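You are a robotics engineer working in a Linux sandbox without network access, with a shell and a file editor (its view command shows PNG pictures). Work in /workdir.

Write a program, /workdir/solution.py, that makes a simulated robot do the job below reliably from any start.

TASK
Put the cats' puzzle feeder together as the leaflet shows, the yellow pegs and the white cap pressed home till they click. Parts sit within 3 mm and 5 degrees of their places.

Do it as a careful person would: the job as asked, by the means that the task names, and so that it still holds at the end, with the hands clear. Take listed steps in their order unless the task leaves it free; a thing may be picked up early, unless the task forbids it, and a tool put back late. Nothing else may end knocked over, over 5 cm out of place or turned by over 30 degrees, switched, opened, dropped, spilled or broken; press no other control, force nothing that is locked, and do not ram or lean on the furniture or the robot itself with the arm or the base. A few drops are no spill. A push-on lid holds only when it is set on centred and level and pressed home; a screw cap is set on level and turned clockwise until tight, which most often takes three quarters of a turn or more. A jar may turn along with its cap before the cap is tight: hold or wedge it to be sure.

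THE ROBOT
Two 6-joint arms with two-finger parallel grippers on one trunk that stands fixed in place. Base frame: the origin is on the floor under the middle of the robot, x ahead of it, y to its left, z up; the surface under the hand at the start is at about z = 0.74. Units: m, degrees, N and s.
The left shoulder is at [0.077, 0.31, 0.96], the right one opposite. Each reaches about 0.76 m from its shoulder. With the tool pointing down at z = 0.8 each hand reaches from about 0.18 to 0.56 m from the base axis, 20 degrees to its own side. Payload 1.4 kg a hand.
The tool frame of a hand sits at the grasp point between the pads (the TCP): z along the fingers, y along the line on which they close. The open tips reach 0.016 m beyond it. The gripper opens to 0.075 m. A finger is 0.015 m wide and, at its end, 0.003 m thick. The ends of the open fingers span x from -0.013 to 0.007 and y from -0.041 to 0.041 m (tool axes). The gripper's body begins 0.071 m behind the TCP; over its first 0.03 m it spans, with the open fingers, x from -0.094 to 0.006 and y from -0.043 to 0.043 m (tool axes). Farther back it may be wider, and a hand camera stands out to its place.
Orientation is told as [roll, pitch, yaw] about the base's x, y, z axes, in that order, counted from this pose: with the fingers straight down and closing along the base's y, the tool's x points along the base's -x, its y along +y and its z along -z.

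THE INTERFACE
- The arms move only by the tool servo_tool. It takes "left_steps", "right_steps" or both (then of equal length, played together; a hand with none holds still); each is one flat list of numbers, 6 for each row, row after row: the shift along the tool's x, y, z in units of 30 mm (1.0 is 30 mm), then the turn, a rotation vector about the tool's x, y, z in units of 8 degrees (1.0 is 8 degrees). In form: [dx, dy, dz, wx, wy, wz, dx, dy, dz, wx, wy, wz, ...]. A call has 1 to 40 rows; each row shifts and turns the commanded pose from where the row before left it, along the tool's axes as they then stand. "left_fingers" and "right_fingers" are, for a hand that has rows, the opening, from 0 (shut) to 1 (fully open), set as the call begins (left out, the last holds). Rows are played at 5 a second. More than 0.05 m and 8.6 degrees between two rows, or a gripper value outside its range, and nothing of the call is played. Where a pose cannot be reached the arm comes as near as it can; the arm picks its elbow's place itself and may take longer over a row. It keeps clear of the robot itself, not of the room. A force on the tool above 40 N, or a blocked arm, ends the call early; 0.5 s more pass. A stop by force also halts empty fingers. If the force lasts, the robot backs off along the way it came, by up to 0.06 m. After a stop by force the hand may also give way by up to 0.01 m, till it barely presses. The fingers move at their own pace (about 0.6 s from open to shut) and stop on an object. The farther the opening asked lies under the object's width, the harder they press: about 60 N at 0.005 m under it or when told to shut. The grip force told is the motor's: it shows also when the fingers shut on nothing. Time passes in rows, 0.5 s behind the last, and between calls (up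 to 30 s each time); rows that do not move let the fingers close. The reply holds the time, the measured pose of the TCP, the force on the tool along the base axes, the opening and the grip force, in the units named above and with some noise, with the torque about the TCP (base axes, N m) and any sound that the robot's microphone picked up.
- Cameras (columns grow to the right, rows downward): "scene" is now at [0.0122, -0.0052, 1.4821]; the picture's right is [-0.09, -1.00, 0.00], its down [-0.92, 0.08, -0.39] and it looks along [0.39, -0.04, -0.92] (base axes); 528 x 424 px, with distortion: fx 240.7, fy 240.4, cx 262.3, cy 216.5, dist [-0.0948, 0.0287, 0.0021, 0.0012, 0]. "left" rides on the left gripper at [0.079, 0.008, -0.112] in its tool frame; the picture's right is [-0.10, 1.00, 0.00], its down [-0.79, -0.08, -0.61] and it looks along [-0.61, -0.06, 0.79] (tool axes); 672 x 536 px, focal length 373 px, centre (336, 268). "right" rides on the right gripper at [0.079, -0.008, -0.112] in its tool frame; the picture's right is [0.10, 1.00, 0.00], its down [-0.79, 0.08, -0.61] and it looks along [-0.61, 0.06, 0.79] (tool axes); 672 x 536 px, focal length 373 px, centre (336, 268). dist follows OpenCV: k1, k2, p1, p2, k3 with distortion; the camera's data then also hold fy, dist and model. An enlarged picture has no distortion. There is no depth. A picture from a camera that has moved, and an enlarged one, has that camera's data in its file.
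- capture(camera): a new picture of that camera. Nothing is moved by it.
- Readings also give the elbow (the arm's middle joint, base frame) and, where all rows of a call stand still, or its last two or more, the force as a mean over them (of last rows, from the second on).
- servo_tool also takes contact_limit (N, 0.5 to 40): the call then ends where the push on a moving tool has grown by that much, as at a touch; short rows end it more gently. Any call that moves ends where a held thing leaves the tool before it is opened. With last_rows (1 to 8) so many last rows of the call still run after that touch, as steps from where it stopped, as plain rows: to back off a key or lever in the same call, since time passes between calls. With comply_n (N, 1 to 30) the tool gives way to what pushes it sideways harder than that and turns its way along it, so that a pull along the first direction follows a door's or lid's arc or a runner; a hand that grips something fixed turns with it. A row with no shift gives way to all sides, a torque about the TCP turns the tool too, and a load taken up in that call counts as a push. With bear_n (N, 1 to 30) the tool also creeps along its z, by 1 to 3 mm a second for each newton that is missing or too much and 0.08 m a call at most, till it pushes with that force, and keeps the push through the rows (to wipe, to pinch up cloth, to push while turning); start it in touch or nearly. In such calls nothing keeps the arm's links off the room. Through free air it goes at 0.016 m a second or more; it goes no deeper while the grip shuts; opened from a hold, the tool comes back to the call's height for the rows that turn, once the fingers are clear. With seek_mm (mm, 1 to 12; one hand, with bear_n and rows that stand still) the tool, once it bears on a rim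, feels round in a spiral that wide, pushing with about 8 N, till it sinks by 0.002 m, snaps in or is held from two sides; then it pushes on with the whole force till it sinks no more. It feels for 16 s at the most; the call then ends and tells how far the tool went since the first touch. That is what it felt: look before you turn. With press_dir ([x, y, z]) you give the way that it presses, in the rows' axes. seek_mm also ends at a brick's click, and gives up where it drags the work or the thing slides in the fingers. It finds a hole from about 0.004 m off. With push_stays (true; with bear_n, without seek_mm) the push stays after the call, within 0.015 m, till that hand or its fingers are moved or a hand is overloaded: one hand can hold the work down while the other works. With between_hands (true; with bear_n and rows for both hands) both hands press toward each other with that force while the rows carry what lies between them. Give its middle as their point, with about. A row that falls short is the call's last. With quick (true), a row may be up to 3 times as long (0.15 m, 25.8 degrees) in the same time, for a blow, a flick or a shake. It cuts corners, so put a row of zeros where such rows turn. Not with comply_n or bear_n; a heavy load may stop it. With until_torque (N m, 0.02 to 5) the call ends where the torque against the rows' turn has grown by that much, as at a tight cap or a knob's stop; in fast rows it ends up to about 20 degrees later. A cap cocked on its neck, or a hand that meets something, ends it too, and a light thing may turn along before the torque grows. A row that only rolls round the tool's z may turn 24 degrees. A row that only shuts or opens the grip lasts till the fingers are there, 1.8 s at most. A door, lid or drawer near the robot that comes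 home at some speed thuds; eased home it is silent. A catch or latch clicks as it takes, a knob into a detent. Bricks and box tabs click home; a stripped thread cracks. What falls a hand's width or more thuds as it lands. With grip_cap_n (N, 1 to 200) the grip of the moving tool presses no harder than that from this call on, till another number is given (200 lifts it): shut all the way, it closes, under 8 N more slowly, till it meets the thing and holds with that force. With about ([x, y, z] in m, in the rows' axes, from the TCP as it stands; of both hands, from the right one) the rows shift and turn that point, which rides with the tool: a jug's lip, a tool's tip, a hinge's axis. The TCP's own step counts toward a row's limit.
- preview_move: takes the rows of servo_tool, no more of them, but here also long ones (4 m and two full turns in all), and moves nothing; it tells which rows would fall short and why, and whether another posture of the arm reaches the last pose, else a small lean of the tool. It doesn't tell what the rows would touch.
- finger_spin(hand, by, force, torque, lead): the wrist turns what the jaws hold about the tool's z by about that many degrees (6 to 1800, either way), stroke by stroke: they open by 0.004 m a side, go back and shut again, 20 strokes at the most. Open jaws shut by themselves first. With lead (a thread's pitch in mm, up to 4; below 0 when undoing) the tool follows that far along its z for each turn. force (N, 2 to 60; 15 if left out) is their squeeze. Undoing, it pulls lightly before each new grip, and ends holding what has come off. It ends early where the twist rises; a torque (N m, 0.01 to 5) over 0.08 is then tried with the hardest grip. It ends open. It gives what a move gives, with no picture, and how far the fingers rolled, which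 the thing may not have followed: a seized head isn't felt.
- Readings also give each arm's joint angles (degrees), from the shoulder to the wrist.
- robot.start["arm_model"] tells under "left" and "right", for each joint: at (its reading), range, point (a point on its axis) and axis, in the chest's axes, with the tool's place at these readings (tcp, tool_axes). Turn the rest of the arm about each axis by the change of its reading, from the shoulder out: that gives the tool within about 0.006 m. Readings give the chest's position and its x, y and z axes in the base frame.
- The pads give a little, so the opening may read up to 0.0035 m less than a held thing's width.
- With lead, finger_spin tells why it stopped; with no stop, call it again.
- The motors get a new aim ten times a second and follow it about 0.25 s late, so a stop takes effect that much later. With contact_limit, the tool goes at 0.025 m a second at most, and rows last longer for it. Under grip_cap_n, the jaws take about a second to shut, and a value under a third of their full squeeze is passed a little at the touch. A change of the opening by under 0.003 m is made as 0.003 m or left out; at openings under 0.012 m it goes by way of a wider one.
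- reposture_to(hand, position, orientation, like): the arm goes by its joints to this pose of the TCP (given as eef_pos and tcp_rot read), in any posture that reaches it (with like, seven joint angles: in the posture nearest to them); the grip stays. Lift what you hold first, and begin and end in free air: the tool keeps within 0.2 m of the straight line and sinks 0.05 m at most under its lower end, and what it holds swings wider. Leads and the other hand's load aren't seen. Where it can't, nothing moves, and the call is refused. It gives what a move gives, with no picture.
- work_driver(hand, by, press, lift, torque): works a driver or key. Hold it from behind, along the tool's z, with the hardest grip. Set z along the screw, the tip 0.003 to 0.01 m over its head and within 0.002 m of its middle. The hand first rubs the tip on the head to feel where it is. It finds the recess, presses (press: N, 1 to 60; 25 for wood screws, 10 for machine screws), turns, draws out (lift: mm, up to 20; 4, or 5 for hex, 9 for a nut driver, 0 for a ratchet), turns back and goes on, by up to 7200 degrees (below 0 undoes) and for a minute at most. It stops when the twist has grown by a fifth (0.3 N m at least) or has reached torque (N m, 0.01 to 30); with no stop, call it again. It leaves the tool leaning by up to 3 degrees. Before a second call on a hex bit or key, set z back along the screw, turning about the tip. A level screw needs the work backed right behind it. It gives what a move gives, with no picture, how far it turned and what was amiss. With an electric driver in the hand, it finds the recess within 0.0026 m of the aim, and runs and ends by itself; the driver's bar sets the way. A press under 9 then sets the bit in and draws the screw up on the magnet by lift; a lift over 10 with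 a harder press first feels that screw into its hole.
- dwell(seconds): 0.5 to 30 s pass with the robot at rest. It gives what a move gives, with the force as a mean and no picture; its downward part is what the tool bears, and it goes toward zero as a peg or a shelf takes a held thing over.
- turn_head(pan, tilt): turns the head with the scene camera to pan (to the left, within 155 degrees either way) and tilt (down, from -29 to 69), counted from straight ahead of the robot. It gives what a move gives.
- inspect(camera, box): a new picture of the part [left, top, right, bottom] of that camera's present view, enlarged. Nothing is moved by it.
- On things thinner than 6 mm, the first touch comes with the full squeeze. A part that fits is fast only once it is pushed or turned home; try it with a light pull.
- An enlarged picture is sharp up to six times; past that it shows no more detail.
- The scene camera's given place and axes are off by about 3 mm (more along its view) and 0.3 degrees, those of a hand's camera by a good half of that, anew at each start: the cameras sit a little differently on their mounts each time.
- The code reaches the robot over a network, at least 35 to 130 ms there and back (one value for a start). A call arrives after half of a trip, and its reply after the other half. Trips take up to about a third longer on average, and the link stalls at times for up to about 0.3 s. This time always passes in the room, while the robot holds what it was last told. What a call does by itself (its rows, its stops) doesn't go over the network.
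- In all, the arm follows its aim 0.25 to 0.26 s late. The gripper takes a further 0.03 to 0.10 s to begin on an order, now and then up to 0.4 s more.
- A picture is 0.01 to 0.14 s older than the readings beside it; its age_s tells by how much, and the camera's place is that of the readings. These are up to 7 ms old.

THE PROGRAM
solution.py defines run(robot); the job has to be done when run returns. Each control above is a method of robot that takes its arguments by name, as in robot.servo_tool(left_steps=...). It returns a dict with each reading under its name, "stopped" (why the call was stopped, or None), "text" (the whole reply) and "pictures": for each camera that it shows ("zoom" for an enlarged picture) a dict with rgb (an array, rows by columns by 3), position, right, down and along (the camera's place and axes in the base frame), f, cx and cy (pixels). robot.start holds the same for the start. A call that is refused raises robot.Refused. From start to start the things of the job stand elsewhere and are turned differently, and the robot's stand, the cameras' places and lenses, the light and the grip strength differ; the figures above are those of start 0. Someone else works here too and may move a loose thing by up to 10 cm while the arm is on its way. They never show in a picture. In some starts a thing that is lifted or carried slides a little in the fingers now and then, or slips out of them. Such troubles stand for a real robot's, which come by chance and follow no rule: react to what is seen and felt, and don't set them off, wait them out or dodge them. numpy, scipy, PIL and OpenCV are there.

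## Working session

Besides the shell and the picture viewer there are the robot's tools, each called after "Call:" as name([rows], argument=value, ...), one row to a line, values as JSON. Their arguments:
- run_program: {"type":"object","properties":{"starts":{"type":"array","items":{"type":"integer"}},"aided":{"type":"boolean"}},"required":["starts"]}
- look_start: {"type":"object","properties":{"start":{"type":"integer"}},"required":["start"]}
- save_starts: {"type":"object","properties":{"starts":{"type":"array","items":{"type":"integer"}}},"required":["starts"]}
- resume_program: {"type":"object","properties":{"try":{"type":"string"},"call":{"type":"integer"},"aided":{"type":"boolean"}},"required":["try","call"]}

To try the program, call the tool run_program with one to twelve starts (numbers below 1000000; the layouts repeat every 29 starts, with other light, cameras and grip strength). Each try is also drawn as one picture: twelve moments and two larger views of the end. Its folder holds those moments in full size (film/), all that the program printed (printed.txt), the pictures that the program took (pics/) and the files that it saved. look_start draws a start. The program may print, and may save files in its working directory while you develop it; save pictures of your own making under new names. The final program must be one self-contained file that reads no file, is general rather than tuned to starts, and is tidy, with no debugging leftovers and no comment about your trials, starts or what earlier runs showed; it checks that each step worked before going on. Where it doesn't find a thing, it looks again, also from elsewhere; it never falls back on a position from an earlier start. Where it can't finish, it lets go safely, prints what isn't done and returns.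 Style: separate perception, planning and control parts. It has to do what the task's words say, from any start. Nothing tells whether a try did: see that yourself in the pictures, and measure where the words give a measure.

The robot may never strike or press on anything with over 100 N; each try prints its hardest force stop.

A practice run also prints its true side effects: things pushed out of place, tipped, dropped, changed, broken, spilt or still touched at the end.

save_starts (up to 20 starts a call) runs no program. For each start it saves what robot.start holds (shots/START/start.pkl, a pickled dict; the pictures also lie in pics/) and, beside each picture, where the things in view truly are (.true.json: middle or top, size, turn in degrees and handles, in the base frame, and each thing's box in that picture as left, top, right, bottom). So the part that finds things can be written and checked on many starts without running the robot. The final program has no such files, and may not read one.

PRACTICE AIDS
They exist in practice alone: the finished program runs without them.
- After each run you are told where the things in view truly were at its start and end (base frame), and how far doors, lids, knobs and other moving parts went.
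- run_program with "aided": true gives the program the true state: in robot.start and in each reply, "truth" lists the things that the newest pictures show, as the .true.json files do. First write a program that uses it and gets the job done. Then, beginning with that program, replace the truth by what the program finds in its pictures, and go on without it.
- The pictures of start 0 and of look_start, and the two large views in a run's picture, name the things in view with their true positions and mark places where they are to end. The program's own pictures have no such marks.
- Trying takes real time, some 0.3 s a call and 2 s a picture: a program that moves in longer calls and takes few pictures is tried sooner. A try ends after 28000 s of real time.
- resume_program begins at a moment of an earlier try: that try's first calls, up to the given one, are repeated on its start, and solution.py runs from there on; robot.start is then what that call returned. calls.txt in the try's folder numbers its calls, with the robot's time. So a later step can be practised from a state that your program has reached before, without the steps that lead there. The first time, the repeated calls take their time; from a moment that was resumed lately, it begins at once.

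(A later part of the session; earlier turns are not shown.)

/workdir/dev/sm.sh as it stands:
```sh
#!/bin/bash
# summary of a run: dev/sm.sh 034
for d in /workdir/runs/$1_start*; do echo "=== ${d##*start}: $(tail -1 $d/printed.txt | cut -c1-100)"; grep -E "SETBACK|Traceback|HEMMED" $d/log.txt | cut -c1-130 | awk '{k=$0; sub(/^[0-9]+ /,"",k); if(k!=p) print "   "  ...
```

Call:
run_program(starts=[2136,2146,2147,2148,2149,2150,2151,2152,2153,2154,2155,2157])

```text
start 2136: the program ran to its end; ended at 917 s after 852 calls; force stops 0; side effects: none; picture: runs/047_start2136/film.png
truly, at the start (base frame, m): puzzle board middle [0.471, 0.076, 0.773], turned 38.0 degrees; treat cup middle [0.303, 0.321, 0.758], turned 19.0 degrees; cup lid middle [0.373, 0.445, 0.754], turned -107.0 degrees; treat cup middle [0.467, 0.499, 0.758], turned 165.0 degrees; treat cup middle [0.572, 0.332, 0.764], turned -7.0 degrees; cup lid middle [0.552, 0.492, 0.754], turned 19.0 degrees; paw tunnel middle [0.666, -0.373, 0.767], turned 44.0 degrees; paddle spinner middle [0.521, -0.328, 0.76], turned -41.0 degrees; puzzle peg middle [0.346, -0.218, 0.747], turned -123.0 degrees; puzzle peg middle [0.603, -0.268, 0.753], turned -81.0 degrees; puzzle peg middle [0.522, -0.214, 0.753], turned -80.0 degrees; puzzle peg middle [0.671, -0.239, 0.75], turned 82.0 degrees; axle cap middle [0.302, -0.316, 0.749], turned -13.0 degrees; cup board middle [0.53, 0.375, 0.743], turned -90.0 degrees; spinner board middle [0.534, -0.292, 0.75], turned -86.0 degrees
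truly, at the end (base frame, m): puzzle board middle [0.354, 0.022, 0.773], turned 11.0 degrees; treat cup middle [0.254, 0.059, 0.77], turned -36.0 degrees; cup lid middle [0.432, 0.093, 0.795], turned -159.0 degrees; treat cup middle [0.433, 0.093, 0.77], turned 114.0 degrees; cup lid middle [0.254, 0.06, 0.795], turned 169.0 degrees; treat cup middle [0.344, 0.077, 0.77], turned -50.0 degrees; cup lid middle [0.343, 0.077, 0.795], turned -17.0 degrees; paw tunnel middle [0.264, -0.043, 0.784], turned 11.0 degrees; paddle spinner middle [0.459, -0.005, 0.78], turned -34.0 degrees; puzzle peg middle [0.391, -0.046, 0.783], turned -28.0 degrees; puzzle peg middle [0.33, -0.004, 0.783], turned -34.0 degrees; puzzle peg middle [0.381, 0.006, 0.783], turned 66.0 degrees; puzzle peg middle [0.34, -0.055, 0.783], turned -144.0 degrees; axle cap middle [0.459, -0.005, 0.805], turned 72.0 degrees
Setback: the fingers have landed on something beside the peg
The feeder is put together.

start 2146: the program ran to its end; ended at 760 s after 737 calls; force stops 0; side effects: none; picture: runs/047_start2146/film.png
truly, at the start (base frame, m): puzzle board middle [0.49, -0.049, 0.773], turned -135.0 degrees; treat cup middle [0.461, 0.209, 0.764], turned -170.0 degrees; cup lid middle [0.286, 0.275, 0.754], turned -71.0 degrees; treat cup middle [0.443, 0.411, 0.758], turned 97.0 degrees; cup lid middle [0.53, 0.317, 0.76], turned -90.0 degrees; treat cup middle [0.561, 0.416, 0.758], turned 158.0 degrees; cup lid middle [0.55, 0.248, 0.76], turned -10.0 degrees; paw tunnel middle [0.61, -0.42, 0.777], turned -90.0 degrees; paddle spinner middle [0.48, -0.457, 0.76], turned -135.0 degrees; puzzle peg middle [0.348, -0.347, 0.747], turned -165.0 degrees; puzzle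 peg middle [0.662, -0.327, 0.752], turned -74.0 degrees; puzzle peg middle [0.555, -0.393, 0.754], turned 95.0 degrees; puzzle peg middle [0.66, -0.359, 0.753], turned 56.0 degrees; axle cap middle [0.363, -0.426, 0.749], turned -146.0 degrees; cup board middle [0.53, 0.275, 0.743], turned -90.0 degrees; spinner board middle [0.53, -0.385, 0.75], turned -90.0 degrees
truly, at the end (base frame, m): puzzle board middle [0.363, -0.022, 0.773], turned -179.0 degrees; treat cup middle [0.275, -0.08, 0.77], turned 135.0 degrees; cup lid middle [0.274, -0.08, 0.795], turned -70.0 degrees; treat cup middle [0.366, -0.077, 0.77], turned 29.0 degrees; cup lid middle [0.366, -0.078, 0.795], turned -148.0 degrees; treat cup middle [0.456, -0.075, 0.77], turned 97.0 degrees; cup lid middle [0.455, -0.075, 0.795], turned -24.0 degrees; paw tunnel middle [0.462, 0.028, 0.784], turned 1.0 degrees; paddle spinner middle [0.264, 0.021, 0.78], turned -44.0 degrees; puzzle peg middle [0.391, 0.001, 0.783], turned 167.0 degrees; puzzle peg middle [0.338, 0.051, 0.783], turned -133.0 degrees; puzzle peg middle [0.39, 0.053, 0.783], turned -24.0 degrees; puzzle peg middle [0.339, -0.001, 0.783], turned 177.0 degrees; axle cap middle [0.264, 0.022, 0.805], turned -50.0 degrees
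The feeder is put together.

start 2147: the program ran to its end; ended at 866 s after 884 calls; force stops 0; side effects: none; picture: runs/047_start2147/film.png
truly, at the start (base frame, m): puzzle board middle [0.45, 0.035, 0.773], turned -47.0 degrees; treat cup middle [0.274, 0.274, 0.758], turned -152.0 degrees; cup lid middle [0.397, 0.378, 0.759], turned -155.0 degrees; treat cup middle [0.517, 0.371, 0.764], turned 96.0 degrees; cup lid middle [0.487, 0.513, 0.754], turned -71.0 degrees; treat cup middle [0.613, 0.335, 0.764], turned -90.0 degrees; cup lid middle [0.59, 0.507, 0.754], turned -155.0 degrees; paw tunnel middle [0.572, -0.199, 0.77], turned -80.0 degrees; paddle spinner middle [0.522, -0.377, 0.76], turned -100.0 degrees; puzzle peg middle [0.369, -0.238, 0.747], turned 3.0 degrees; puzzle peg middle [0.652, -0.28, 0.753], turned -125.0 degrees; puzzle peg middle [0.519, -0.291, 0.753], turned -145.0 degrees; puzzle peg middle [0.61, -0.285, 0.753], turned -93.0 degrees; axle cap middle [0.372, -0.313, 0.749], turned 29.0 degrees; cup board middle [0.53, 0.375, 0.743], turned -90.0 degrees; spinner board middle [0.541, -0.299, 0.75], turned -87.0 degrees
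truly, at the end (base frame, m): puzzle board middle [0.43, 0.038, 0.773], turned -34.0 degrees; treat cup middle [0.386, 0.134, 0.77], turned 176.0 degrees; cup lid middle [0.386, 0.134, 0.795], turned 164.0 degrees; treat cup middle [0.461, 0.084, 0.77], turned 56.0 degrees; cup lid middle [0.46, 0.085, 0.795], turned -124.0 degrees; treat cup middle [0.537, 0.034, 0.77], turned -98.0 degrees; cup lid middle [0.537, 0.035, 0.795], turned -170.0 degrees; paw tunnel middle [0.32, 0.053, 0.784], turned -34.0 degrees; paddle spinner middle [0.486, -0.054, 0.78], turned -79.0 degrees; puzzle peg middle [0.409, -0.037, 0.783], turned 61.0 degrees; puzzle peg middle [0.366, -0.008, 0.783], turned -11.0 degrees; puzzle peg middle [0.438, 0.007, 0.783], turned -27.0 degrees; puzzle peg middle [0.395, 0.036, 0.783], turned -99.0 degrees; axle cap middle [0.486, -0.054, 0.805], turned 70.0 degrees
Setback: the peg slipped out
The feeder is put together.

start 2148: the program ran to its end; ended at 930 s after 922 calls; force stops 0; side effects: none; picture: runs/047_start2148/film.png
truly, at the start (base frame, m): puzzle board middle [0.551, 0.035, 0.773], turned 73.0 degrees; treat cup middle [0.331, 0.28, 0.758], turned -66.0 degrees; cup lid middle [0.426, 0.378, 0.76], turned 105.0 degrees; treat cup middle [0.53, 0.335, 0.764], turned -90.0 degrees; cup lid middle [0.589, 0.405, 0.76], turned -78.0 degrees; treat cup middle [0.458, 0.509, 0.758], turned 139.0 degrees; cup lid middle [0.632, 0.522, 0.754], turned -5.0 degrees; paw tunnel middle [0.593, -0.275, 0.777], turned -7.0 degrees; paddle spinner middle [0.509, -0.365, 0.76], turned 0.0 degrees; puzzle peg middle [0.369, -0.261, 0.747], turned 127.0 degrees; puzzle peg middle [0.487, -0.259, 0.753],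 turned 105.0 degrees; puzzle peg middle [0.508, -0.205, 0.753], turned -91.0 degrees; puzzle peg middle [0.498, -0.295, 0.753], turned -26.0 degrees; axle cap middle [0.349, -0.331, 0.749], turned -70.0 degrees; cup board middle [0.53, 0.375, 0.743], turned -90.0 degrees; spinner board middle [0.53, -0.285, 0.75], turned -90.0 degrees
truly, at the end (base frame, m): puzzle board middle [0.381, 0.004, 0.773], turned 115.0 degrees; treat cup middle [0.33, -0.019, 0.77], turned -124.0 degrees; cup lid middle [0.369, -0.102, 0.795], turned -57.0 degrees; treat cup middle [0.293, 0.063, 0.77], turned -163.0 degrees; cup lid middle [0.33, -0.019, 0.795], turned 176.0 degrees; treat cup middle [0.369, -0.102, 0.77], turned 56.0 degrees; cup lid middle [0.292, 0.063, 0.795], turned -141.0 degrees; paw tunnel middle [0.466, -0.067, 0.784], turned -65.0 degrees; paddle spinner middle [0.381, 0.112, 0.78], turned 70.0 degrees; puzzle peg middle [0.459, 0.009, 0.783], turned -31.0 degrees; puzzle peg middle [0.438, 0.057, 0.783], turned 170.0 degrees; puzzle peg middle [0.39, 0.035, 0.783], turned 126.0 degrees; puzzle peg middle [0.412, -0.013, 0.783], turned -70.0 degrees; axle cap middle [0.381, 0.112, 0.805], turned -88.0 degrees
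Setback: the right fingers shut to 0.0000 m instead of 0.0160 m
Setback: the right hand doesn't see the peg where it was
The feeder is put together.

start 2149: the program ran to its end; ended at 774 s after 733 calls; force stops 0; side effects: none; picture: runs/047_start2149/film.png
truly, at the start (base frame, m): puzzle board middle [0.434, 0.001, 0.773], turned -66.0 degrees; treat cup middle [0.457, 0.268, 0.764], turned -33.0 degrees; cup lid middle [0.349, 0.322, 0.754], turned 110.0 degrees; treat cup middle [0.53, 0.285, 0.764], turned -90.0 degrees; cup lid middle [0.501, 0.362, 0.76], turned 71.0 degrees; treat cup middle [0.613, 0.285, 0.764], turned -90.0 degrees; cup lid middle [0.6, 0.411, 0.759], turned 24.0 degrees; paw tunnel middle [0.614, -0.417, 0.773], turned -82.0 degrees; paddle spinner middle [0.485, -0.405, 0.76], turned -172.0 degrees; puzzle peg middle [0.388, -0.25, 0.747], turned -156.0 degrees; puzzle peg middle [0.5, -0.283, 0.777], turned 0.0 degrees; puzzle peg middle [0.558, -0.392, 0.753], turned 153.0 degrees; puzzle peg middle [0.579, -0.308, 0.753], turned 80.0 degrees; axle cap middle [0.283, -0.367, 0.749], turned 23.0 degrees; spinner board middle [0.53, -0.335, 0.75], turned -90.0 degrees; cup board middle [0.53, 0.325, 0.743], turned -90.0 degrees
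truly, at the end (base frame, m): puzzle board middle [0.413, 0.016, 0.773], turned -51.0 degrees; treat cup middle [0.399, 0.12, 0.77], turned -58.0 degrees; cup lid middle [0.514, -0.02, 0.795], turned 67.0 degrees; treat cup middle [0.455, 0.051, 0.77], turned -126.0 degrees; cup lid middle [0.454, 0.051, 0.795], turned 24.0 degrees; treat cup middle [0.513, -0.02, 0.77], turned -138.0 degrees; cup lid middle [0.398, 0.12, 0.795], turned -102.0 degrees; paw tunnel middle [0.313, 0.063, 0.784], turned -51.0 degrees; paddle spinner middle [0.438, -0.09, 0.78], turned -96.0 degrees; puzzle peg middle [0.37, -0.049, 0.783], turned -176.0 degrees; puzzle peg middle [0.41, -0.017, 0.783], turned 33.0 degrees; puzzle peg middle [0.378, 0.024, 0.783], turned -61.0 degrees; puzzle peg middle [0.337, -0.009, 0.783], turned 22.0 degrees; axle cap middle [0.438, -0.09, 0.805], turned 112.0 degrees
The feeder is put together.

start 2150: the program ran to its end; ended at 937 s after 815 calls; force stops 0; side effects: none; picture: runs/047_start2150/film.png
truly, at the start (base frame, m): puzzle board middle [0.508, 0.083, 0.773], turned -52.0 degrees; treat cup middle [0.247, 0.261, 0.758], turned 166.0 degrees; cup lid middle [0.4, 0.384, 0.76], turned -166.0 degrees; treat cup middle [0.532, 0.345, 0.764], turned -53.0 degrees; cup lid middle [0.532, 0.465, 0.758], turned -35.0 degrees; treat cup middle [0.613, 0.335, 0.764], turned -90.0 degrees; cup lid middle [0.634, 0.44, 0.76], turned 141.0 degrees; paw tunnel middle [0.564, -0.151, 0.768], turned 176.0 degrees; paddle spinner middle [0.515, -0.32, 0.76], turned -45.0 degrees; puzzle peg middle [0.348, -0.232, 0.748], turned 155.0 degrees; puzzle peg middle [0.689, -0.31, 0.747], turned -177.0 degrees; puzzle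 peg middle [0.424, -0.434, 0.748], turned -96.0 degrees; puzzle peg middle [0.66, -0.256, 0.752], turned 46.0 degrees; axle cap middle [0.306, -0.323, 0.749], turned -24.0 degrees; spinner board middle [0.53, -0.285, 0.75], turned -90.0 degrees; cup board middle [0.53, 0.375, 0.743], turned -90.0 degrees
truly, at the end (base frame, m): puzzle board middle [0.413, 0.047, 0.773], turned -10.0 degrees; treat cup middle [0.334, 0.116, 0.77], turned -175.0 degrees; cup lid middle [0.512, 0.088, 0.795], turned 57.0 degrees; treat cup middle [0.512, 0.087, 0.77], turned -92.0 degrees; cup lid middle [0.422, 0.102, 0.795], turned -124.0 degrees; treat cup middle [0.423, 0.102, 0.77], turned -119.0 degrees; cup lid middle [0.333, 0.117, 0.795], turned 15.0 degrees; paw tunnel middle [0.306, 0.018, 0.784], turned 170.0 degrees; paddle spinner middle [0.502, -0.015, 0.78], turned -55.0 degrees; puzzle peg middle [0.433, 0.022, 0.783], turned -47.0 degrees; puzzle peg middle [0.382, 0.031, 0.783], turned 125.0 degrees; puzzle peg middle [0.424, -0.03, 0.783], turned -149.0 degrees; puzzle peg middle [0.372, -0.02, 0.783], turned -149.0 degrees; axle cap middle [0.501, -0.015, 0.805], turned 118.0 degrees
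Setback: the left hand doesn't see the cup where it was
The feeder is put together.

start 2151: the program ran to its end; ended at 1206 s after 1035 calls; force stops 1, the hardest at 40 N; side effects: none; picture: runs/047_start2151/film.png
truly, at the start (base frame, m): puzzle board middle [0.536, 0.019, 0.773], turned -99.0 degrees; treat cup middle [0.32, 0.299, 0.758], turned 16.0 degrees; cup lid middle [0.329, 0.385, 0.754], turned -2.0 degrees; treat cup middle [0.525, 0.517, 0.758], turned 157.0 degrees; cup lid middle [0.531, 0.376, 0.76], turned 165.0 degrees; treat cup middle [0.613, 0.335, 0.764], turned -90.0 degrees; cup lid middle [0.624, 0.508, 0.754], turned -123.0 degrees; paw tunnel middle [0.648, -0.384, 0.767], turned -174.0 degrees; paddle spinner middle [0.515, -0.32, 0.76], turned -45.0 degrees; puzzle peg middle [0.382, -0.211, 0.749], turned -87.0 degrees; puzzle peg middle [0.585, -0.209, 0.753], turned -86.0 degrees; puzzle peg middle [0.526, -0.16, 0.748], turned -75.0 degrees; puzzle peg middle [0.394, -0.354, 0.751], turned -128.0 degrees; axle cap middle [0.292, -0.307, 0.749], turned -160.0 degrees; spinner board middle [0.53, -0.285, 0.75], turned -90.0 degrees; cup board middle [0.53, 0.375, 0.743], turned -90.0 degrees
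truly, at the end (base frame, m): puzzle board middle [0.533, 0.024, 0.773], turned -101.0 degrees; treat cup middle [0.604, 0.101, 0.77], turned 78.0 degrees; cup lid middle [0.569, -0.076, 0.795], turned -142.0 degrees; treat cup middle [0.57, -0.075, 0.77], turned 10.0 degrees; cup lid middle [0.587, 0.012, 0.795], turned 91.0 degrees; treat cup middle [0.587, 0.012, 0.77], turned -162.0 degrees; cup lid middle [0.604, 0.102, 0.795], turned -151.0 degrees; paw tunnel middle [0.505, 0.131, 0.784], turned -101.0 degrees; paddle spinner middle [0.468, -0.064, 0.78], turned -56.0 degrees; puzzle peg middle [0.506, 0.004, 0.783], turned 14.0 degrees; puzzle peg middle [0.465, 0.066, 0.783], turned -60.0 degrees; puzzle peg middle [0.455, 0.015, 0.783], turned 70.0 degrees; puzzle peg middle [0.516, 0.055, 0.783], turned 22.0 degrees; axle cap middle [0.468, -0.064, 0.805], turned -74.0 degrees
Setback: the right arm was stopped: stopped in row 3 (right hand): the force on the tool passed its limit at 40 N (the readings are from after the stop); the commanded pose is now the measured one
Setback: the left hand doesn't see the peg where it was
The feeder is put together.

start 2152: the program ran to its end; ended at 842 s after 754 calls; force stops 1, the hardest at 40 N; side effects: none; picture: runs/047_start2152/film.png
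truly, at the start (base frame, m): puzzle board middle [0.517, 0.111, 0.773], turned 165.0 degrees; treat cup middle [0.276, 0.286, 0.758], turned -146.0 degrees; cup lid middle [0.33, 0.476, 0.754], turned 58.0 degrees; treat cup middle [0.48, 0.357, 0.764], turned 67.0 degrees; cup lid middle [0.485, 0.45, 0.76], turned 138.0 degrees; cup lid middle [0.565, 0.462, 0.76], turned -84.0 degrees; paw tunnel middle [0.61, -0.32, 0.777], turned -90.0 degrees; paddle spinner middle [0.526, -0.34, 0.76], turned -171.0 degrees; puzzle peg middle [0.422, -0.197, 0.753], turned 37.0 degrees; puzzle peg middle [0.516, -0.206, 0.753], turned -86.0 degrees; puzzle peg middle [0.527, -0.27, 0.753], turned -126.0 degrees; puzzle peg middle [0.641, -0.404, 0.747], turned -81.0 degrees; axle cap middle [0.435, -0.32, 0.755], turned 0.0 degrees; spinner board middle [0.53, -0.285, 0.75], turned -90.0 degrees; cup board middle [0.474, 0.389, 0.743], turned -98.0 degrees
truly, at the end (base frame, m): puzzle board middle [0.329, 0.018, 0.773], turned 130.0 degrees; treat cup middle [0.228, 0.052, 0.77], turned -100.0 degrees; cup lid middle [0.346, -0.085, 0.795], turned -26.0 degrees; treat cup middle [0.287, -0.017, 0.77], turned 0.0 degrees; cup lid middle [0.286, -0.017, 0.795], turned 60.0 degrees; treat cup middle [0.345, -0.085, 0.77], turned -147.0 degrees; cup lid middle [0.228, 0.053, 0.795], turned 104.0 degrees; paw tunnel middle [0.43, -0.027, 0.784], turned -50.0 degrees; paddle spinner middle [0.301, 0.123, 0.78], turned -5.0 degrees; puzzle peg middle [0.404, 0.044, 0.783], turned -35.0 degrees; puzzle peg middle [0.33, 0.051, 0.783], turned -142.0 degrees; puzzle peg middle [0.364, 0.011, 0.783], turned -26.0 degrees; puzzle peg middle [0.37, 0.084, 0.783], turned 24.0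 degrees; axle cap middle [0.301, 0.123, 0.805], turned 120.0 degrees; cup board middle [0.474, 0.389, 0.743], turned -98.0 degrees
Setback: the right hand doesn't see the board where it was
The feeder is put together.

start 2153: the program ran to its end; ended at 935 s after 872 calls; force stops 0; side effects: none; picture: runs/047_start2153/film.png
truly, at the start (base frame, m): puzzle board middle [0.445, -0.057, 0.773], turned 98.0 degrees; treat cup middle [0.464, 0.19, 0.763], turned 66.0 degrees; cup lid middle [0.311, 0.385, 0.754], turned -152.0 degrees; treat cup middle [0.468, 0.3, 0.764], turned 86.0 degrees; cup lid middle [0.585, 0.401, 0.754], turned -103.0 degrees; treat cup middle [0.617, 0.249, 0.764], turned 159.0 degrees; cup lid middle [0.506, 0.424, 0.754], turned 106.0 degrees; paw tunnel middle [0.62, -0.424, 0.777], turned -86.0 degrees; paddle spinner middle [0.526, -0.431, 0.76], turned -41.0 degrees; puzzle peg middle [0.34, -0.381, 0.747], turned 137.0 degrees; puzzle peg middle [0.505, -0.345, 0.777], turned 4.0 degrees; puzzle peg middle [0.658, -0.487, 0.747], turned -88.0 degrees; puzzle peg middle [0.641, -0.364, 0.753], turned 98.0 degrees; axle cap middle [0.394, -0.407, 0.749], turned -132.0 degrees; spinner board middle [0.538, -0.395, 0.75], turned -86.0 degrees; cup board middle [0.53, 0.275, 0.743], turned -90.0 degrees
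truly, at the end (base frame, m): puzzle board middle [0.363, -0.035, 0.773], turned 99.0 degrees; treat cup middle [0.295, 0.045, 0.77], turned 32.0 degrees; cup lid middle [0.31, -0.042, 0.795], turned 110.0 degrees; treat cup middle [0.325, -0.132, 0.77], turned 27.0 degrees; cup lid middle [0.294, 0.046, 0.795], turned 178.0 degrees; treat cup middle [0.31, -0.043, 0.77], turned 80.0 degrees; cup lid middle [0.325, -0.131, 0.795], turned 47.0 degrees; paw tunnel middle [0.427, -0.125, 0.784], turned -81.0 degrees; paddle spinner middle [0.393, 0.069, 0.78], turned -36.0 degrees; puzzle peg middle [0.39, -0.059, 0.783], turned 25.0 degrees; puzzle peg middle [0.441, -0.05, 0.783], turned 37.0 degrees; puzzle peg middle [0.432, 0.001, 0.783], turned -61.0 degrees; puzzle peg middle [0.381, -0.007, 0.783], turned -95.0 degrees; axle cap middle [0.393, 0.069, 0.805], turned -17.0 degrees
Setback: the left hand doesn't see the board where it was
The feeder is put together.

start 2154: the program ran to its end; ended at 791 s after 784 calls; force stops 0; side effects: none; picture: runs/047_start2154/film.png
truly, at the start (base frame, m): puzzle board middle [0.448, -0.028, 0.773], turned -64.0 degrees; treat cup middle [0.455, 0.322, 0.764], turned -72.0 degrees; cup lid middle [0.329, 0.362, 0.754], turned -18.0 degrees; treat cup middle [0.471, 0.472, 0.758], turned 55.0 degrees; cup lid middle [0.54, 0.336, 0.76], turned -75.0 degrees; treat cup middle [0.618, 0.328, 0.764], turned 154.0 degrees; cup lid middle [0.626, 0.42, 0.758], turned 166.0 degrees; paw tunnel middle [0.61, -0.37, 0.777], turned -90.0 degrees; paddle spinner middle [0.518, -0.382, 0.76], turned 20.0 degrees; puzzle peg middle [0.446, -0.332, 0.753], turned 126.0 degrees; puzzle peg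 middle [0.625, -0.204, 0.748], turned -102.0 degrees; puzzle peg middle [0.575, -0.314, 0.753], turned -110.0 degrees; puzzle peg middle [0.581, -0.223, 0.748], turned -116.0 degrees; axle cap middle [0.435, -0.37, 0.755], turned 0.0 degrees; spinner board middle [0.53, -0.335, 0.75], turned -90.0 degrees; cup board middle [0.53, 0.325, 0.743], turned -90.0 degrees
truly, at the end (base frame, m): puzzle board middle [0.429, 0.027, 0.773], turned -45.0 degrees; treat cup middle [0.467, 0.066, 0.77], turned -101.0 degrees; cup lid middle [0.532, 0.002, 0.795], turned -69.0 degrees; treat cup middle [0.404, 0.13, 0.77], turned 6.0 degrees; cup lid middle [0.467, 0.067, 0.795], turned -110.0 degrees; treat cup middle [0.532, 0.001, 0.77], turned 117.0 degrees; cup lid middle [0.404, 0.131, 0.795], turned 165.0 degrees; paw tunnel middle [0.324, 0.064, 0.784], turned -45.0 degrees; paddle spinner middle [0.465, -0.076, 0.78], turned 90.0 degrees; puzzle peg middle [0.43, -0.006, 0.783], turned -60.0 degrees; puzzle peg middle [0.393, 0.031, 0.783], turned 35.0 degrees; puzzle peg middle [0.356, -0.006, 0.783], turned -21.0 degrees; puzzle peg middle [0.393, -0.043, 0.783], turned 142.0 degrees; axle cap middle [0.465, -0.075, 0.805], turned 52.0 degrees
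The feeder is put together.

start 2155: the program ran to its end; ended at 939 s after 856 calls; force stops 0; side effects: none; picture: runs/047_start2155/film.png
truly, at the start (base frame, m): puzzle board middle [0.435, -0.048, 0.773], turned 99.0 degrees; treat cup middle [0.432, 0.226, 0.764], turned -87.0 degrees; cup lid middle [0.441, 0.391, 0.754], turned -82.0 degrees; treat cup middle [0.529, 0.409, 0.758], turned -98.0 degrees; cup lid middle [0.507, 0.254, 0.76], turned -135.0 degrees; treat cup middle [0.598, 0.234, 0.764], turned -87.0 degrees; cup lid middle [0.594, 0.316, 0.76], turned -87.0 degrees; paw tunnel middle [0.702, -0.389, 0.768], turned 99.0 degrees; paddle spinner middle [0.521, -0.468, 0.76], turned 169.0 degrees; puzzle peg middle [0.39, -0.334, 0.747], turned 179.0 degrees; puzzle peg middle [0.678, -0.454, 0.749], turned -83.0 degrees; puzzle peg middle [0.554, -0.39, 0.753], turned -36.0 degrees; puzzle peg middle [0.664, -0.326, 0.752], turned 61.0 degrees; axle cap middle [0.435, -0.42, 0.755], turned 0.0 degrees; spinner board middle [0.53, -0.385, 0.75], turned -90.0 degrees; cup board middle [0.513, 0.27, 0.743], turned -87.0 degrees
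truly, at the end (base frame, m): puzzle board middle [0.373, -0.027, 0.773], turned 121.0 degrees; treat cup middle [0.279, 0.021, 0.77], turned -148.0 degrees; cup lid middle [0.327, -0.056, 0.795], turned -146.0 degrees; treat cup middle [0.327, -0.055, 0.77], turned -165.0 degrees; cup lid middle [0.372, -0.131, 0.795], turned -170.0 degrees; treat cup middle [0.372, -0.131, 0.77], turned -108.0 degrees; cup lid middle [0.279, 0.021, 0.795], turned -170.0 degrees; paw tunnel middle [0.466, -0.088, 0.784], turned 121.0 degrees; paddle spinner middle [0.362, 0.081, 0.78], turned -104.0 degrees; puzzle peg middle [0.406, -0.039, 0.783], turned -124.0 degrees; puzzle peg middle [0.424, 0.032, 0.783], turned -13.0 degrees; puzzle peg middle [0.45, -0.012, 0.783], turned -23.0 degrees; puzzle peg middle [0.379, 0.005, 0.783], turned 109.0 degrees; axle cap middle [0.362, 0.081, 0.805], turned 61.0 degrees
Setback: the right fingers shut to 0.0000 m instead of 0.0160 m
The feeder is put together.

start 2157: the program ran to its end; ended at 964 s after 904 calls; force stops 2, the hardest at 43 N; side effects: none; picture: runs/047_start2157/film.png
truly, at the start (base frame, m): puzzle board middle [0.599, -0.142, 0.773], turned -70.0 degrees; treat cup middle [0.468, 0.132, 0.762], turned -161.0 degrees; cup lid middle [0.466, 0.255, 0.76], turned -124.0 degrees; treat cup middle [0.58, 0.185, 0.764], turned -90.0 degrees; cup lid middle [0.58, 0.267, 0.76], turned -90.0 degrees; treat cup middle [0.663, 0.185, 0.764], turned -90.0 degrees; cup lid middle [0.676, 0.318, 0.758], turned -47.0 degrees; paw tunnel middle [0.697, -0.53, 0.767], turned -146.0 degrees; paddle spinner middle [0.565, -0.47, 0.76], turned -45.0 degrees; puzzle peg middle [0.41, -0.389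, 0.747], turned 166.0 degrees; puzzle peg middle [0.466, -0.531, 0.752], turned -158.0 degrees; puzzle peg middle [0.577, -0.357, 0.753], turned -96.0 degrees; puzzle peg middle [0.528, -0.322, 0.748], turned 110.0 degrees; axle cap middle [0.485, -0.47, 0.755], turned 0.0 degrees; cup board middle [0.58, 0.225, 0.743], turned -90.0 degrees; spinner board middle [0.58, -0.435, 0.75], turned -90.0 degrees
truly, at the end (base frame, m): puzzle board middle [0.355, -0.048, 0.773], turned -92.0 degrees; treat cup middle [0.408, -0.139, 0.77], turned -172.0 degrees; cup lid middle [0.408, -0.138, 0.795], turned -178.0 degrees; treat cup middle [0.411, -0.05, 0.77], turned -125.0 degrees; cup lid middle [0.411, -0.049, 0.795], turned -138.0 degrees; treat cup middle [0.413, 0.04, 0.77], turned 168.0 degrees; cup lid middle [0.413, 0.04, 0.795], turned -142.0 degrees; paw tunnel middle [0.311, 0.054, 0.784], turned -93.0 degrees; paddle spinner middle [0.306, -0.144, 0.78], turned 43.0 degrees; puzzle peg middle [0.334, -0.019, 0.783], turned -67.0 degrees; puzzle peg middle [0.281, -0.069, 0.783], turned -89.0 degrees; puzzle peg middle [0.282, -0.017, 0.783], turned -67.0 degrees; puzzle peg middle [0.333, -0.071, 0.783], turned 82.0 degrees; axle cap middle [0.306, -0.144, 0.805], turned 57.0 degrees
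Setback: the cap hasn't clicked
The feeder is put together.
```

```bash
cd /workdir; cp -r src src_bak_047; bash dev/sm.sh 047 | cut -c1-110; grep -n -A75 "PICK cap" runs/047_start2157/log.txt | grep -v "  go \|moving" | cut -d- -f2- | cut -c1-150 | head -110
```

```text
=== 2136: The feeder is put together.
   496 SETBACK the fingers have landed on something beside the peg
=== 2146: The feeder is put together.
=== 2147: The feeder is put together.
   613 SETBACK the peg slipped out
   649 SETBACK the left fingers shut to 0.0237 m instead of 0.0150 m
=== 2148: The feeder is put together.
   585 SETBACK the right fingers shut to 0.0000 m instead of 0.0160 m
   628 SETBACK the right hand doesn't see the peg where it was
=== 2149: The feeder is put together.
=== 2150: The feeder is put together.
   164 SETBACK the left hand doesn't see the cup where it was
=== 2151: The feeder is put together.
   632 SETBACK the right arm was stopped: stopped in row 3 (right hand): the force on the tool passed its limi
   790 SETBACK the left hand doesn't see the peg where it was
=== 2152: The feeder is put together.
   70 SETBACK the right hand doesn't see the board where it was
   556 SETBACK the left arm was stopped: stopped in row 2 (left hand): the force on the tool passed its limit 
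=== 2153: The feeder is put together.
   50 SETBACK the left hand doesn't see the board where it was
=== 2154: The feeder is put together.
=== 2155: The feeder is put together.
   688 SETBACK the right fingers shut to 0.0000 m instead of 0.0160 m
=== 2157: The feeder is put together.
   858 SETBACK the right arm was stopped: stopped in row 2 (right hand): the force on the tool passed its limi
   867 SETBACK the right arm was stopped: stopped in row 2 (right hand): the force on the tool passed its limi
   870 SETBACK the cap hasn't clicked
474.9 755.7] t 4.44 merit -0.00 right r0.45 tilt4 spin-3 lean-1 m22 el66 (0, 0, 4, 0, 9, 0, 11, 0, 0) w18+14 scoop0
825   part cap [-3.9 -0.7 3.4] turn 1.25 score 0.94
825   learn True [-3.9 -0.7 3.4] sigma [3.7 3.7 3.5] chi 2.16
827   check cap [0.1 -0.3 -0.4] turn 0.70 score 0.87
829   reached r [1.1 -1.3 -1.0 | -0.5 -0.3 0.5] along 1.00
830   grip 16.30
832   held cap [0.3 0.1 1.2 | 0.1 -1.5 -0.3] score 0.88
832 ONWARD Seating -0.11 right r0.29 tilt2 spin0 lean0 m44 el113 [304.5 -147.2 820.0]
835   held cap [-0.3 -0.0 0.4 | -0.4 0.9 -0.2] score 0.88
836   part spinner [0.7 1.9 0.8] turn 0.29 score 0.78
839   held cap [-0.0 -0.0 0.1 | -0.3 0.1 -0.2] score 0.88
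840   part spinner [-0.3 0.4 -0.9] turn 0.38 score 0.75
843   press 4 3 False z 83.85
845   held cap [0.1 0.0 -0.2 | 0.1 0.1 -0.5] score 0.88
846   part spinner [0.5 -0.1 -0.5] turn 0.40 score 0.72
846 landed cap foot-entry [-1.7 -1.3 -5.6] miss [-4.3 -3.2 0.0] tilt 0.19
847   ff 11.67 False [-0.0 1.3 -2.9 | 0.0 0.3 0.3] [-2, -1, 14]
848   ff 16.67 False [-0.2 1.4 -3.3 | -0.1 0.2 0.2] [0, 1, 19]
849   ff 20.00 False [-0.1 1.4 -3.7 | -0.1 0.3 0.2] [2, 0, 21]
850   eased z 85.43
850   after False [0.5 1.1 1.3 | -0.1 0.3 0.2] [0, 0, 0] r 0.29
852   held cap [-0.0 0.0 -0.1 | 0.1 -0.1 -0.2] score 0.88
852   depth 4.52
853   ff 15.17 False [-0.7 1.1 -4.3 | 0.0 0.2 -0.0] [-1, 0, 15]
854   ff 21.67 False [-0.5 1.4 -4.8 | -0.1 0.3 0.1] [2, 0, 22]
855   ff 26.00 False [-0.9 1.7 -5.3 | -0.1 0.3 0.1] [1, 0, 25]
856   shove False [-3.1 0.0 -8.7 | -0.4 0.8 0.1] [0, 1, 31]
857   shove False [-3.3 -0.3 -10.7 | -0.6 1.0 0.1] [-1, -1, 39]
858     ! ['stopped in row 2 (right hand): the force on the tool passed its limit at 41 N (the readings are from after the stop); the commanded pose i
858 SETBACK the right arm was stopped: stopped in row 2 (right hand): the force on the tool passed its limit at 41 N (the readings are from after the 
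859   eased z 86.36
859   after False [0.2 0.3 1.2 | -0.1 0.2 -0.0] [2, 2, -1] r 0.29
860   held cap [-0.0 -0.0 0.0 | -0.1 -0.3 -0.2] score 0.88
860   depth 3.47
861   ff 9.33 False [0.2 1.5 -3.8 | 0.0 -0.1 -0.1] [1, 0, 9]
862   ff 13.33 False [0.0 1.5 -5.0 | 0.0 0.2 -0.0] [-1, 0, 11]
863   ff 16.00 False [-0.4 2.3 -5.1 | 0.0 0.2 0.1] [2, 1, 15]
864   shove False [-0.1 2.2 -6.1 | -0.0 0.1 -0.0] [2, 1, 21]
865   shove False [-1.0 1.5 -7.4 | -0.1 0.3 -0.0] [0, 0, 28]
866   shove False [-2.7 -0.1 -11.4 | -0.5 0.8 -0.0] [-1, 0, 36]
867     ! ['stopped in row 2 (right hand): the force on the tool passed its limit at 43 N (the readings are from after the stop); the commanded pose i
867 SETBACK the right arm was stopped: stopped in row 2 (right hand): the force on the tool passed its limit at 43 N (the readings are from after the 
868   eased z 85.28
868   after False [0.2 1.6 -0.9 | -0.1 0.1 0.1] [-1, 0, 1] r 0.29
869   let go z 85.16
870 SETBACK the cap hasn't clicked
871   let go z 126.71
881 SURVEY real 1592 cpu 157 sim 939 [354.7 -52.3] -92.40 seated 12 loose 1 trays 4
881 PICK in place -0.01 right
883   part cap [-2.8 0.4 0.9] turn 3.99 score 0.93
883   learn True [-2.8 0.4 0.9] sigma [3.6 3.7 3.6] chi 0.68
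885   check cap [1.1 0.7 -1.8] turn 0.89 score 0.81
887   reached r [1.0 1.0 -1.7 | -0.2 -0.5 0.1] along 1.67
888   grip 16.70
889   held cap [-0.7 -0.0 1.6 | -0.2 -1.3 -0.2] score 0.87
890   part spinner [2.0 2.8 -0.4] turn 0.48 score 0.80
890 landed cap foot-entry [-1.2 -0.9 -7.3] miss [-8.0 -4.1 0.0] tilt 7.23
891   ff 11.67 False [-1.5 0.5 -1.3 | 0.0 0.2 0.1] [-1, -2, 11]
892     ! ['heard: snap'] None
892   ff 16.67 True [-2.8 0.8 -2.8 | -0.2 0.7 0.2] [0, -1, 13]
893   eased z 80.24
893   after True [0.3 0.9 -0.9 | -0.0 0.1 0.1] [1, -1, 1] r 0.28
894   let go z 79.94
904 SURVEY real 1623 cpu 161 sim 963 [354.8 -52.3] -92.39 seated 13 loose 0 trays 4
904 END real 1623 cpu 161 sim 963
```

```bash
cd /workdir && grep -E "SURVEY|DRAG|PICK|ONWARD|SETBACK" runs/047_start2151/log.txt | cut -c1-170 | head -70; grep -n "^def remoteness" -B2 -A75 src/g_planning.py
```

```text
25 SURVEY real 43 cpu 11 sim 11 [537.5 14.0] -99.39 seated 0 loose 13 trays 4
52 DRAG right r0.54 tilt20 spin-28 lean-10 m16 el55 36.30 [527.0 45.0] -101.26
70 SURVEY real 147 cpu 23 sim 90 [534.1 18.9] -101.39 seated 0 loose 13 trays 4
70 DRAG right r0.53 tilt20 spin-30 lean-10 m18 el58 36.30 [532.4 33.5] -100.71
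88 SURVEY real 198 cpu 33 sim 126 [534.1 18.7] -101.41 seated 0 loose 13 trays 4
88 DRAG right r0.53 tilt20 spin-30 lean-10 m18 el58 36.30 [532.5 33.3] -100.73
106 SURVEY real 241 cpu 42 sim 162 [534.2 18.9] -101.39 seated 0 loose 13 trays 4
106 DRAG right r0.53 tilt20 spin-30 lean-10 m18 el58 36.30 [532.5 33.5] -100.71
125 SURVEY real 301 cpu 51 sim 197 [534.2 18.8] -101.39 seated 0 loose 13 trays 4
125 DRAG right r0.53 tilt20 spin-30 lean-10 m18 el58 36.30 [532.5 33.5] -100.70
143 SURVEY real 349 cpu 61 sim 232 [534.3 19.1] -101.36 seated 0 loose 13 trays 4
143 DRAG right r0.53 tilt20 spin-30 lean-10 m18 el58 36.30 [532.6 33.7] -100.67
161 SURVEY real 390 cpu 68 sim 268 [534.2 19.1] -101.36 seated 0 loose 13 trays 4
161 PICK cup [527.8 512.6 757.7] t 0.35 merit -0.00 left r0.51 tilt10 spin-1 lean-0 m12 el46 (0, 0, 8, 0, 9, 0, 8, 10, 0) w46+14 scoop0
171 ONWARD PutDown -2.61 left r0.46 tilt10 spin-5 lean-1 m27 el76 [320.1 -75.2 773.6]
188 SURVEY real 437 cpu 75 sim 306 [534.2 19.0] -101.36 seated 0 loose 13 trays 4
188 PICK cup [324.4 -72.5 757.9] t 0.71 merit -0.07 right r0.34 tilt31 spin15 lean8 m38 el137 (0, 0, 8, 0, 9, 0, 8, 30, 0) w46+14 scoop0
200 ONWARD Seating -0.22 right r0.55 tilt30 spin-29 lean-16 m22 el66 [565.6 -79.5 783.6]
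231 SURVEY real 497 cpu 84 sim 346 [534.2 19.0] -101.38 seated 1 loose 12 trays 4
231 PICK cup [615.2 330.2 763.8] t 0.51 merit -0.11 left r0.55 tilt30 spin38 lean19 m20 el62 (0, 0, 8, 0, 9, 0, 8, 30, 0) w46+14 scoop0
242 ONWARD Seating -0.81 left r0.60 tilt30 spin-2 lean-1 m11 el43 [585.0 10.0 783.0]
320 SURVEY real 660 cpu 96 sim 417 [534.2 19.1] -101.39 seated 2 loose 11 trays 4
320 PICK cup [322.4 294.8 757.9] t 0.60 merit -0.14 left r0.26 tilt30 spin-59 lean-26 m27 el148 (0, 0, 8, 0, 9, 0, 8, 30, 0) w46+14 scoop0
332 ONWARD Seating -0.39 left r0.58 tilt30 spin28 lean15 m15 el51 [601.2 95.8 783.6]
361 SURVEY real 746 cpu 105 sim 460 [534.2 19.0] -101.37 seated 3 loose 10 trays 4
361 PICK lid [330.7 380.1 754.7] t 0.54 merit -0.00 left r0.28 tilt10 spin-4 lean-0 m44 el131 (0, 0, 7, 0, 9, 0, 9, 10, 0) w15+14 scoop0
370 ONWARD PutDown -2.61 left r0.45 tilt10 spin-5 lean-1 m28 el78 [318.5 -72.4 767.9]
387 SURVEY real 800 cpu 115 sim 497 [534.2 19.0] -101.37 seated 3 loose 10 trays 4
387 PICK lid [323.5 -74.5 755.0] t 1.63 merit -0.07 right r0.34 tilt30 spin17 lean11 m39 el136 (0, 0, 7, 0, 9, 0, 9, 30, 0) w15+14 scoop0
399 ONWARD Seating -0.19 right r0.55 tilt32 spin-34 lean-19 m22 el66 [565.2 -79.1 808.7]
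432 SURVEY real 885 cpu 125 sim 540 [534.2 19.1] -101.36 seated 4 loose 9 trays 4
432 PICK lid [532.2 370.7 761.1] t 1.31 merit -0.12 left r0.47 tilt31 spin39 lean21 m37 el96 (0, 0, 7, 0, 9, 0, 9, 30, 0) w15+14 scoop0
444 ONWARD Seating -0.43 left r0.60 tilt31 spin3 lean1 m12 el47 [582.2 11.2 809.1]
478 SURVEY real 960 cpu 134 sim 583 [534.2 19.0] -101.35 seated 5 loose 8 trays 4
478 PICK lid [625.8 502.8 754.5] t 0.49 merit -0.11 left r0.60 tilt30 spin17 lean9 m11 el44 (0, 0, 7, 0, 9, 0, 9, 30, 0) w15+14 scoop0
490 ONWARD Seating -0.31 left r0.58 tilt32 spin28 lean16 m16 el53 [600.6 95.7 808.4]
524 SURVEY real 1034 cpu 142 sim 627 [534.2 19.0] -101.34 seated 6 loose 7 trays 4
524 PICK tunnel [650.7 -389.4 765.4] t 22.67 merit -1.11 right r0.57 tilt45 spin5 lean32 m23 el68 (-23, 0, 8, 0, 9, 0, 8, 40, 0) w56+14 scoop0
539 ONWARD PutDown -3.32 right r0.41 tilt42 spin25 lean7 m43 el132 [287.4 46.2 781.7]
556 SURVEY real 1092 cpu 150 sim 667 [534.2 19.0] -101.35 seated 6 loose 7 trays 4
556 PICK tunnel [289.5 82.0 766.1] t 23.24 merit -0.09 left r0.32 tilt7 spin31 lean-1 m40 el103 (0, 0, -3, 9, 0, 0, 8, -30, 0) w53+14 scoop0
566 ONWARD PutDown -2.54 left r0.33 tilt5 spin-6 lean1 m39 el100 [321.5 98.4 769.5]
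581 SURVEY real 1139 cpu 157 sim 698 [534.2 19.0] -101.35 seated 6 loose 7 trays 4
581 PICK tunnel [321.7 100.8 765.7] t 22.83 merit -0.61 left r0.34 tilt33 spin-5 lean-2 m34 el141 (0, -14, -3, 9, 0, 0, 8, 10, 0) w53+14 scoop0
594 ONWARD Seating -0.06 left r0.49 tilt10 spin9 lean2 m18 el58 [518.5 124.1 784.3]
623 SURVEY real 1211 cpu 165 sim 738 [534.3 19.1] -101.37 seated 7 loose 6 trays 4
623 PICK peg [527.7 -165.3 747.6] t 90.09 merit -0.00 right r0.48 tilt15 spin-1 lean-0 m28 el78 (0, 0, -9, 0, 9, 0, 10, 105, 0) w16+14 scoop0
632 SETBACK the right arm was stopped: stopped in row 3 (right hand): the force on the tool passed its limit at 40 N (the readings are from after the stop); the commanded
644 SURVEY real 1251 cpu 174 sim 768 [534.3 19.0] -101.38 seated 7 loose 6 trays 4
644 PICK peg [384.7 -215.2 748.7] t 98.83 merit -0.00 right r0.34 tilt14 spin3 lean1 m49 el120 (0, 0, -9, 0, 9, 0, 10, -85, 0) w16+14 scoop0
655 ONWARD Handover -1.31 right r0.43 tilt45 spin-91 lean41 m27 el116 left r0.41 tilt57 spin-62 lean-22 m31 el144
707 SURVEY real 1380 cpu 185 sim 845 [534.3 19.1] -101.37 seated 8 loose 5 trays 4
707 PICK peg [395.7 -358.1 751.3] t 79.49 merit -0.04 right r0.33 tilt26 spin10 lean5 m38 el137 (0, 0, -9, 0, 9, 0, 10, 105, 0) w16+14 scoop0
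716 ONWARD Handover -1.38 right r0.42 tilt60 spin57 lean50 m38 el126 left r0.41 tilt69 spin-36 lean-45 m32 el143
768 SURVEY real 1492 cpu 193 sim 918 [534.3 19.1] -101.37 seated 9 loose 4 trays 4
768 PICK peg [528.0 -162.5 747.8] t 90.07 merit -0.56 right r0.47 tilt40 spin-3 lean-2 m46 el114 (0, 0, -9, 0, 9, 0, 10, 130, 0) w16+14 scoop0
780 ONWARD Handover -1.16 right r0.37 tilt75 spin18 lean59 m25 el150 left r0.36 tilt70 spin91 lean-58 m27 el146
790 SETBACK the left hand doesn't see the peg where it was
823 SURVEY real 1557 cpu 201 sim 982 [534.3 19.1] -101.37 seated 9 loose 4 trays 4
823 PICK peg [322.0 -104.5 747.9] t 89.88 merit -0.03 right r0.32 tilt15 spin40 lean10 m48 el127 (0, 0, -9, 0, 9, 0, 10, 105, 0) w16+14 scoop0
836 ONWARD Handover -1.24 right r0.37 tilt64 spin25 lean58 m30 el130 left r0.37 tilt60 spin-42 lean-58 m30 el114
884 SURVEY real 1632 cpu 209 sim 1047 [534.3 19.1] -101.37 seated 10 loose 3 trays 4
884 PICK peg [586.9 -213.0 753.8] t 90.17 merit -1.18 right r0.54 tilt20 spin-4 lean-1 m18 el57 (0, 0, -9, 0, 9, 0, 13, -70, 0) w16+9 scoop2
894 ONWARD Handover -1.74 right r0.43 tilt30 spin-92 lean26 m26 el108 left r0.41 tilt44 spin77 lean3 m39 el136
949 SURVEY real 1714 cpu 216 sim 1120 [534.4 19.2] -101.39 seated 11 loose 2 trays 4
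949 PICK spinner [516.2 -326.6 760.3] t 0.42 merit -0.00 right r0.46 tilt10 spin3 lean1 m27 el75 (0, 0, 9, 0, 9, 0, 8, 10, 45) w22+14 scoop0
958 ONWARD Seating -0.04 right r0.47 tilt9 spin-40 lean-6 m24 el69 [465.8 -67.0 796.4]
988 SURVEY real 1766 cpu 223 sim 1160 [534.3 19.1] -101.39 seated 12 loose 1 trays 4
988 PICK cap [293.4 -309.3 749.6] t 77.07 merit -0.30 right r0.23 tilt47 spin-93 lean-47 m25 el149 (0, 0, 4, 0, 9, 0, 11, -30, 0) w18+14 scoop0
991 PICK cap [293.4 -309.4 749.4] t 2.79 merit -0.06 right r0.23 tilt13 spin-54 lean-10 m30 el145 (0, 0, 4, 0, 9, 0, 11, 10, 0) w18+14 scoop0
555-
556-
557:def remoteness(boards, seated):
558-    """By how much the farthest empty seats lie beyond easy reach, for poses of the board."""
559-    beyond = [reach_to(SERVERS[seat.kind][0], apply(boards, seat.position)) - SERVERS[seat.kind][1]
560-              for seat in SEATS if seat not in seated]
561-    return 0.015 * np.log(np.sum(np.exp(np.array(beyond) / 0.015), 0) / 2)
562-
563-
564-def board_handles(seated):
565-    """Where the board can be pinched: by the axle, or by the walls round empty wells.
566-
567-    Gives the middle, the width, the ways in which the fingers can close, and how far they may be tilted.
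568-    """
569-    handles = [((*AXLE, 0.046), 0.008, ALL_ROUND, 40)] if is_free(AXLE, seated) else []
570-    if all(is_free(well, seated) for well in WELLS):
571-        handles += [((x, 0.0893, 0.023), 0.0213, (0, 180), 20) for x, _ in WELLS]
572-        handles += [((x, 0.055, 0.023), width, (90, 270), 20)
573-                    for x, width in ((-0.1318, 0.0363), (-0.045, 0.0426), (0.045, 0.0426), (0.1318, 0.0363))]
574-    return handles
575-
576-
577-def trailed(board, handle, shifts, steps=24):
578-    """The board's poses while it is drawn along each shift by a handle that lets it swivel."""
579-    boards = [np.broadcast_to(board, (len(shifts), 4, 4))]
580-    for _ in range(steps):
581-        point = apply(boards[-1], handle)
582-        lever = (point - boards[-1][:, :3, 3]) * (1, 1, 0)
583-        swivel = np.cross(lever, shifts / steps) / (BOARD_DRAG ** 2 + np.sum(lever ** 2, -1, keepdims=True))
584-        boards.append(shifted(turned_about(boards[-1], point, turn(swivel)), shifts / steps))
585-    return np.stack(boards, 1)
586-
587-
588-@dataclass(eq=False)
589-class Drag(Move):
590-    """Pinching the board, and the motions that draw it near."""
591-    width: float = 0.0
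592-    motions: np.ndarray = None
593-
594-
595-def from_board(boards, points):
596-    """How far points on the table are from the board's sides, for poses of the board."""
597-    beyond = np.abs(apply(inverse(boards), points)[..., :2]) - BOARD_HALF
598-    return np.linalg.norm(np.maximum(beyond, 0), axis=-1)
599-
600-
601-def awkwardness(boards, seated, obstacles):
602-    """The remoteness of poses of the board; being hemmed in by other things adds to it."""
603-    crowding = ramp(from_board(boards, obstacles).min(-1), 0.045, 0.005) ** 2
604-    return np.maximum(remoteness(boards, seated), -0.01) + 0.06 * crowding
605-
606-
607-def sweep_merit(boards, obstacles, front):
608-    """Rates ways of the board by how far it keeps from other things; from those near it, it may only move away."""
609-    now, least = from_board(boards[0, 0], obstacles), from_board(boards[:, 1:], obstacles).min(1)
610-    nearest = apply(boards[:, -1], BOARD_PIECE)[..., 0].min(1)
611-    fit = np.all(least >= np.minimum(now - 0.001, 0.012), 1) & (nearest > front)
612-    return np.where(fit, -0.8 * ramp(least - np.minimum(now, 0.03), 0, -0.018).max(1), NO_WAY)
613-
614-
615-def plan_drag(scene, models):
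616-    """The drag that brings the empty seats best within reach without the board's meeting anything."""
617-    relief = Relief.of(scene)
618-    beside_board = [part.skin() for part in scene.loose if part.position[2] < TABLE + BOARD_TOP + 0.005
619-                    or from_board(scene.board, part.position) > 0]
620-    ground = Relief(scene.trays + scene.walls, beside_board)
621-    obstacles = ground.outlines()
622-    obstacles = obstacles[from_board(scene.board, obstacles) < 0.3]
623-    shifts = np.array(list(itertools.product(np.arange(-0.24, 0.061, 0.015), np.arange(-0.18, 0.181, 0.015), [0])))
624-    best = Drag()
625-    for middle, width, spins, steepest in board_handles(scene.seated):
626-        boards = trailed(scene.board, np.array(middle), shifts)
627-        gains = awkwardness(scene.board, scene.seated, obstacles) - awkwardness(boards[:, -1], scene.seated, obstacles)
628-        boards, merits = boards[gains > 0.02], (25 * gains - np.linalg.norm(shifts, axis=1))[gains > 0.02]
629-        if not len(boards):
630-            continue
631-        merits += sweep_merit(boards, obstacles, scene.table[:, 0].min() + 0.02)
632-        chosen = np.argsort(-merits)[:40]
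```

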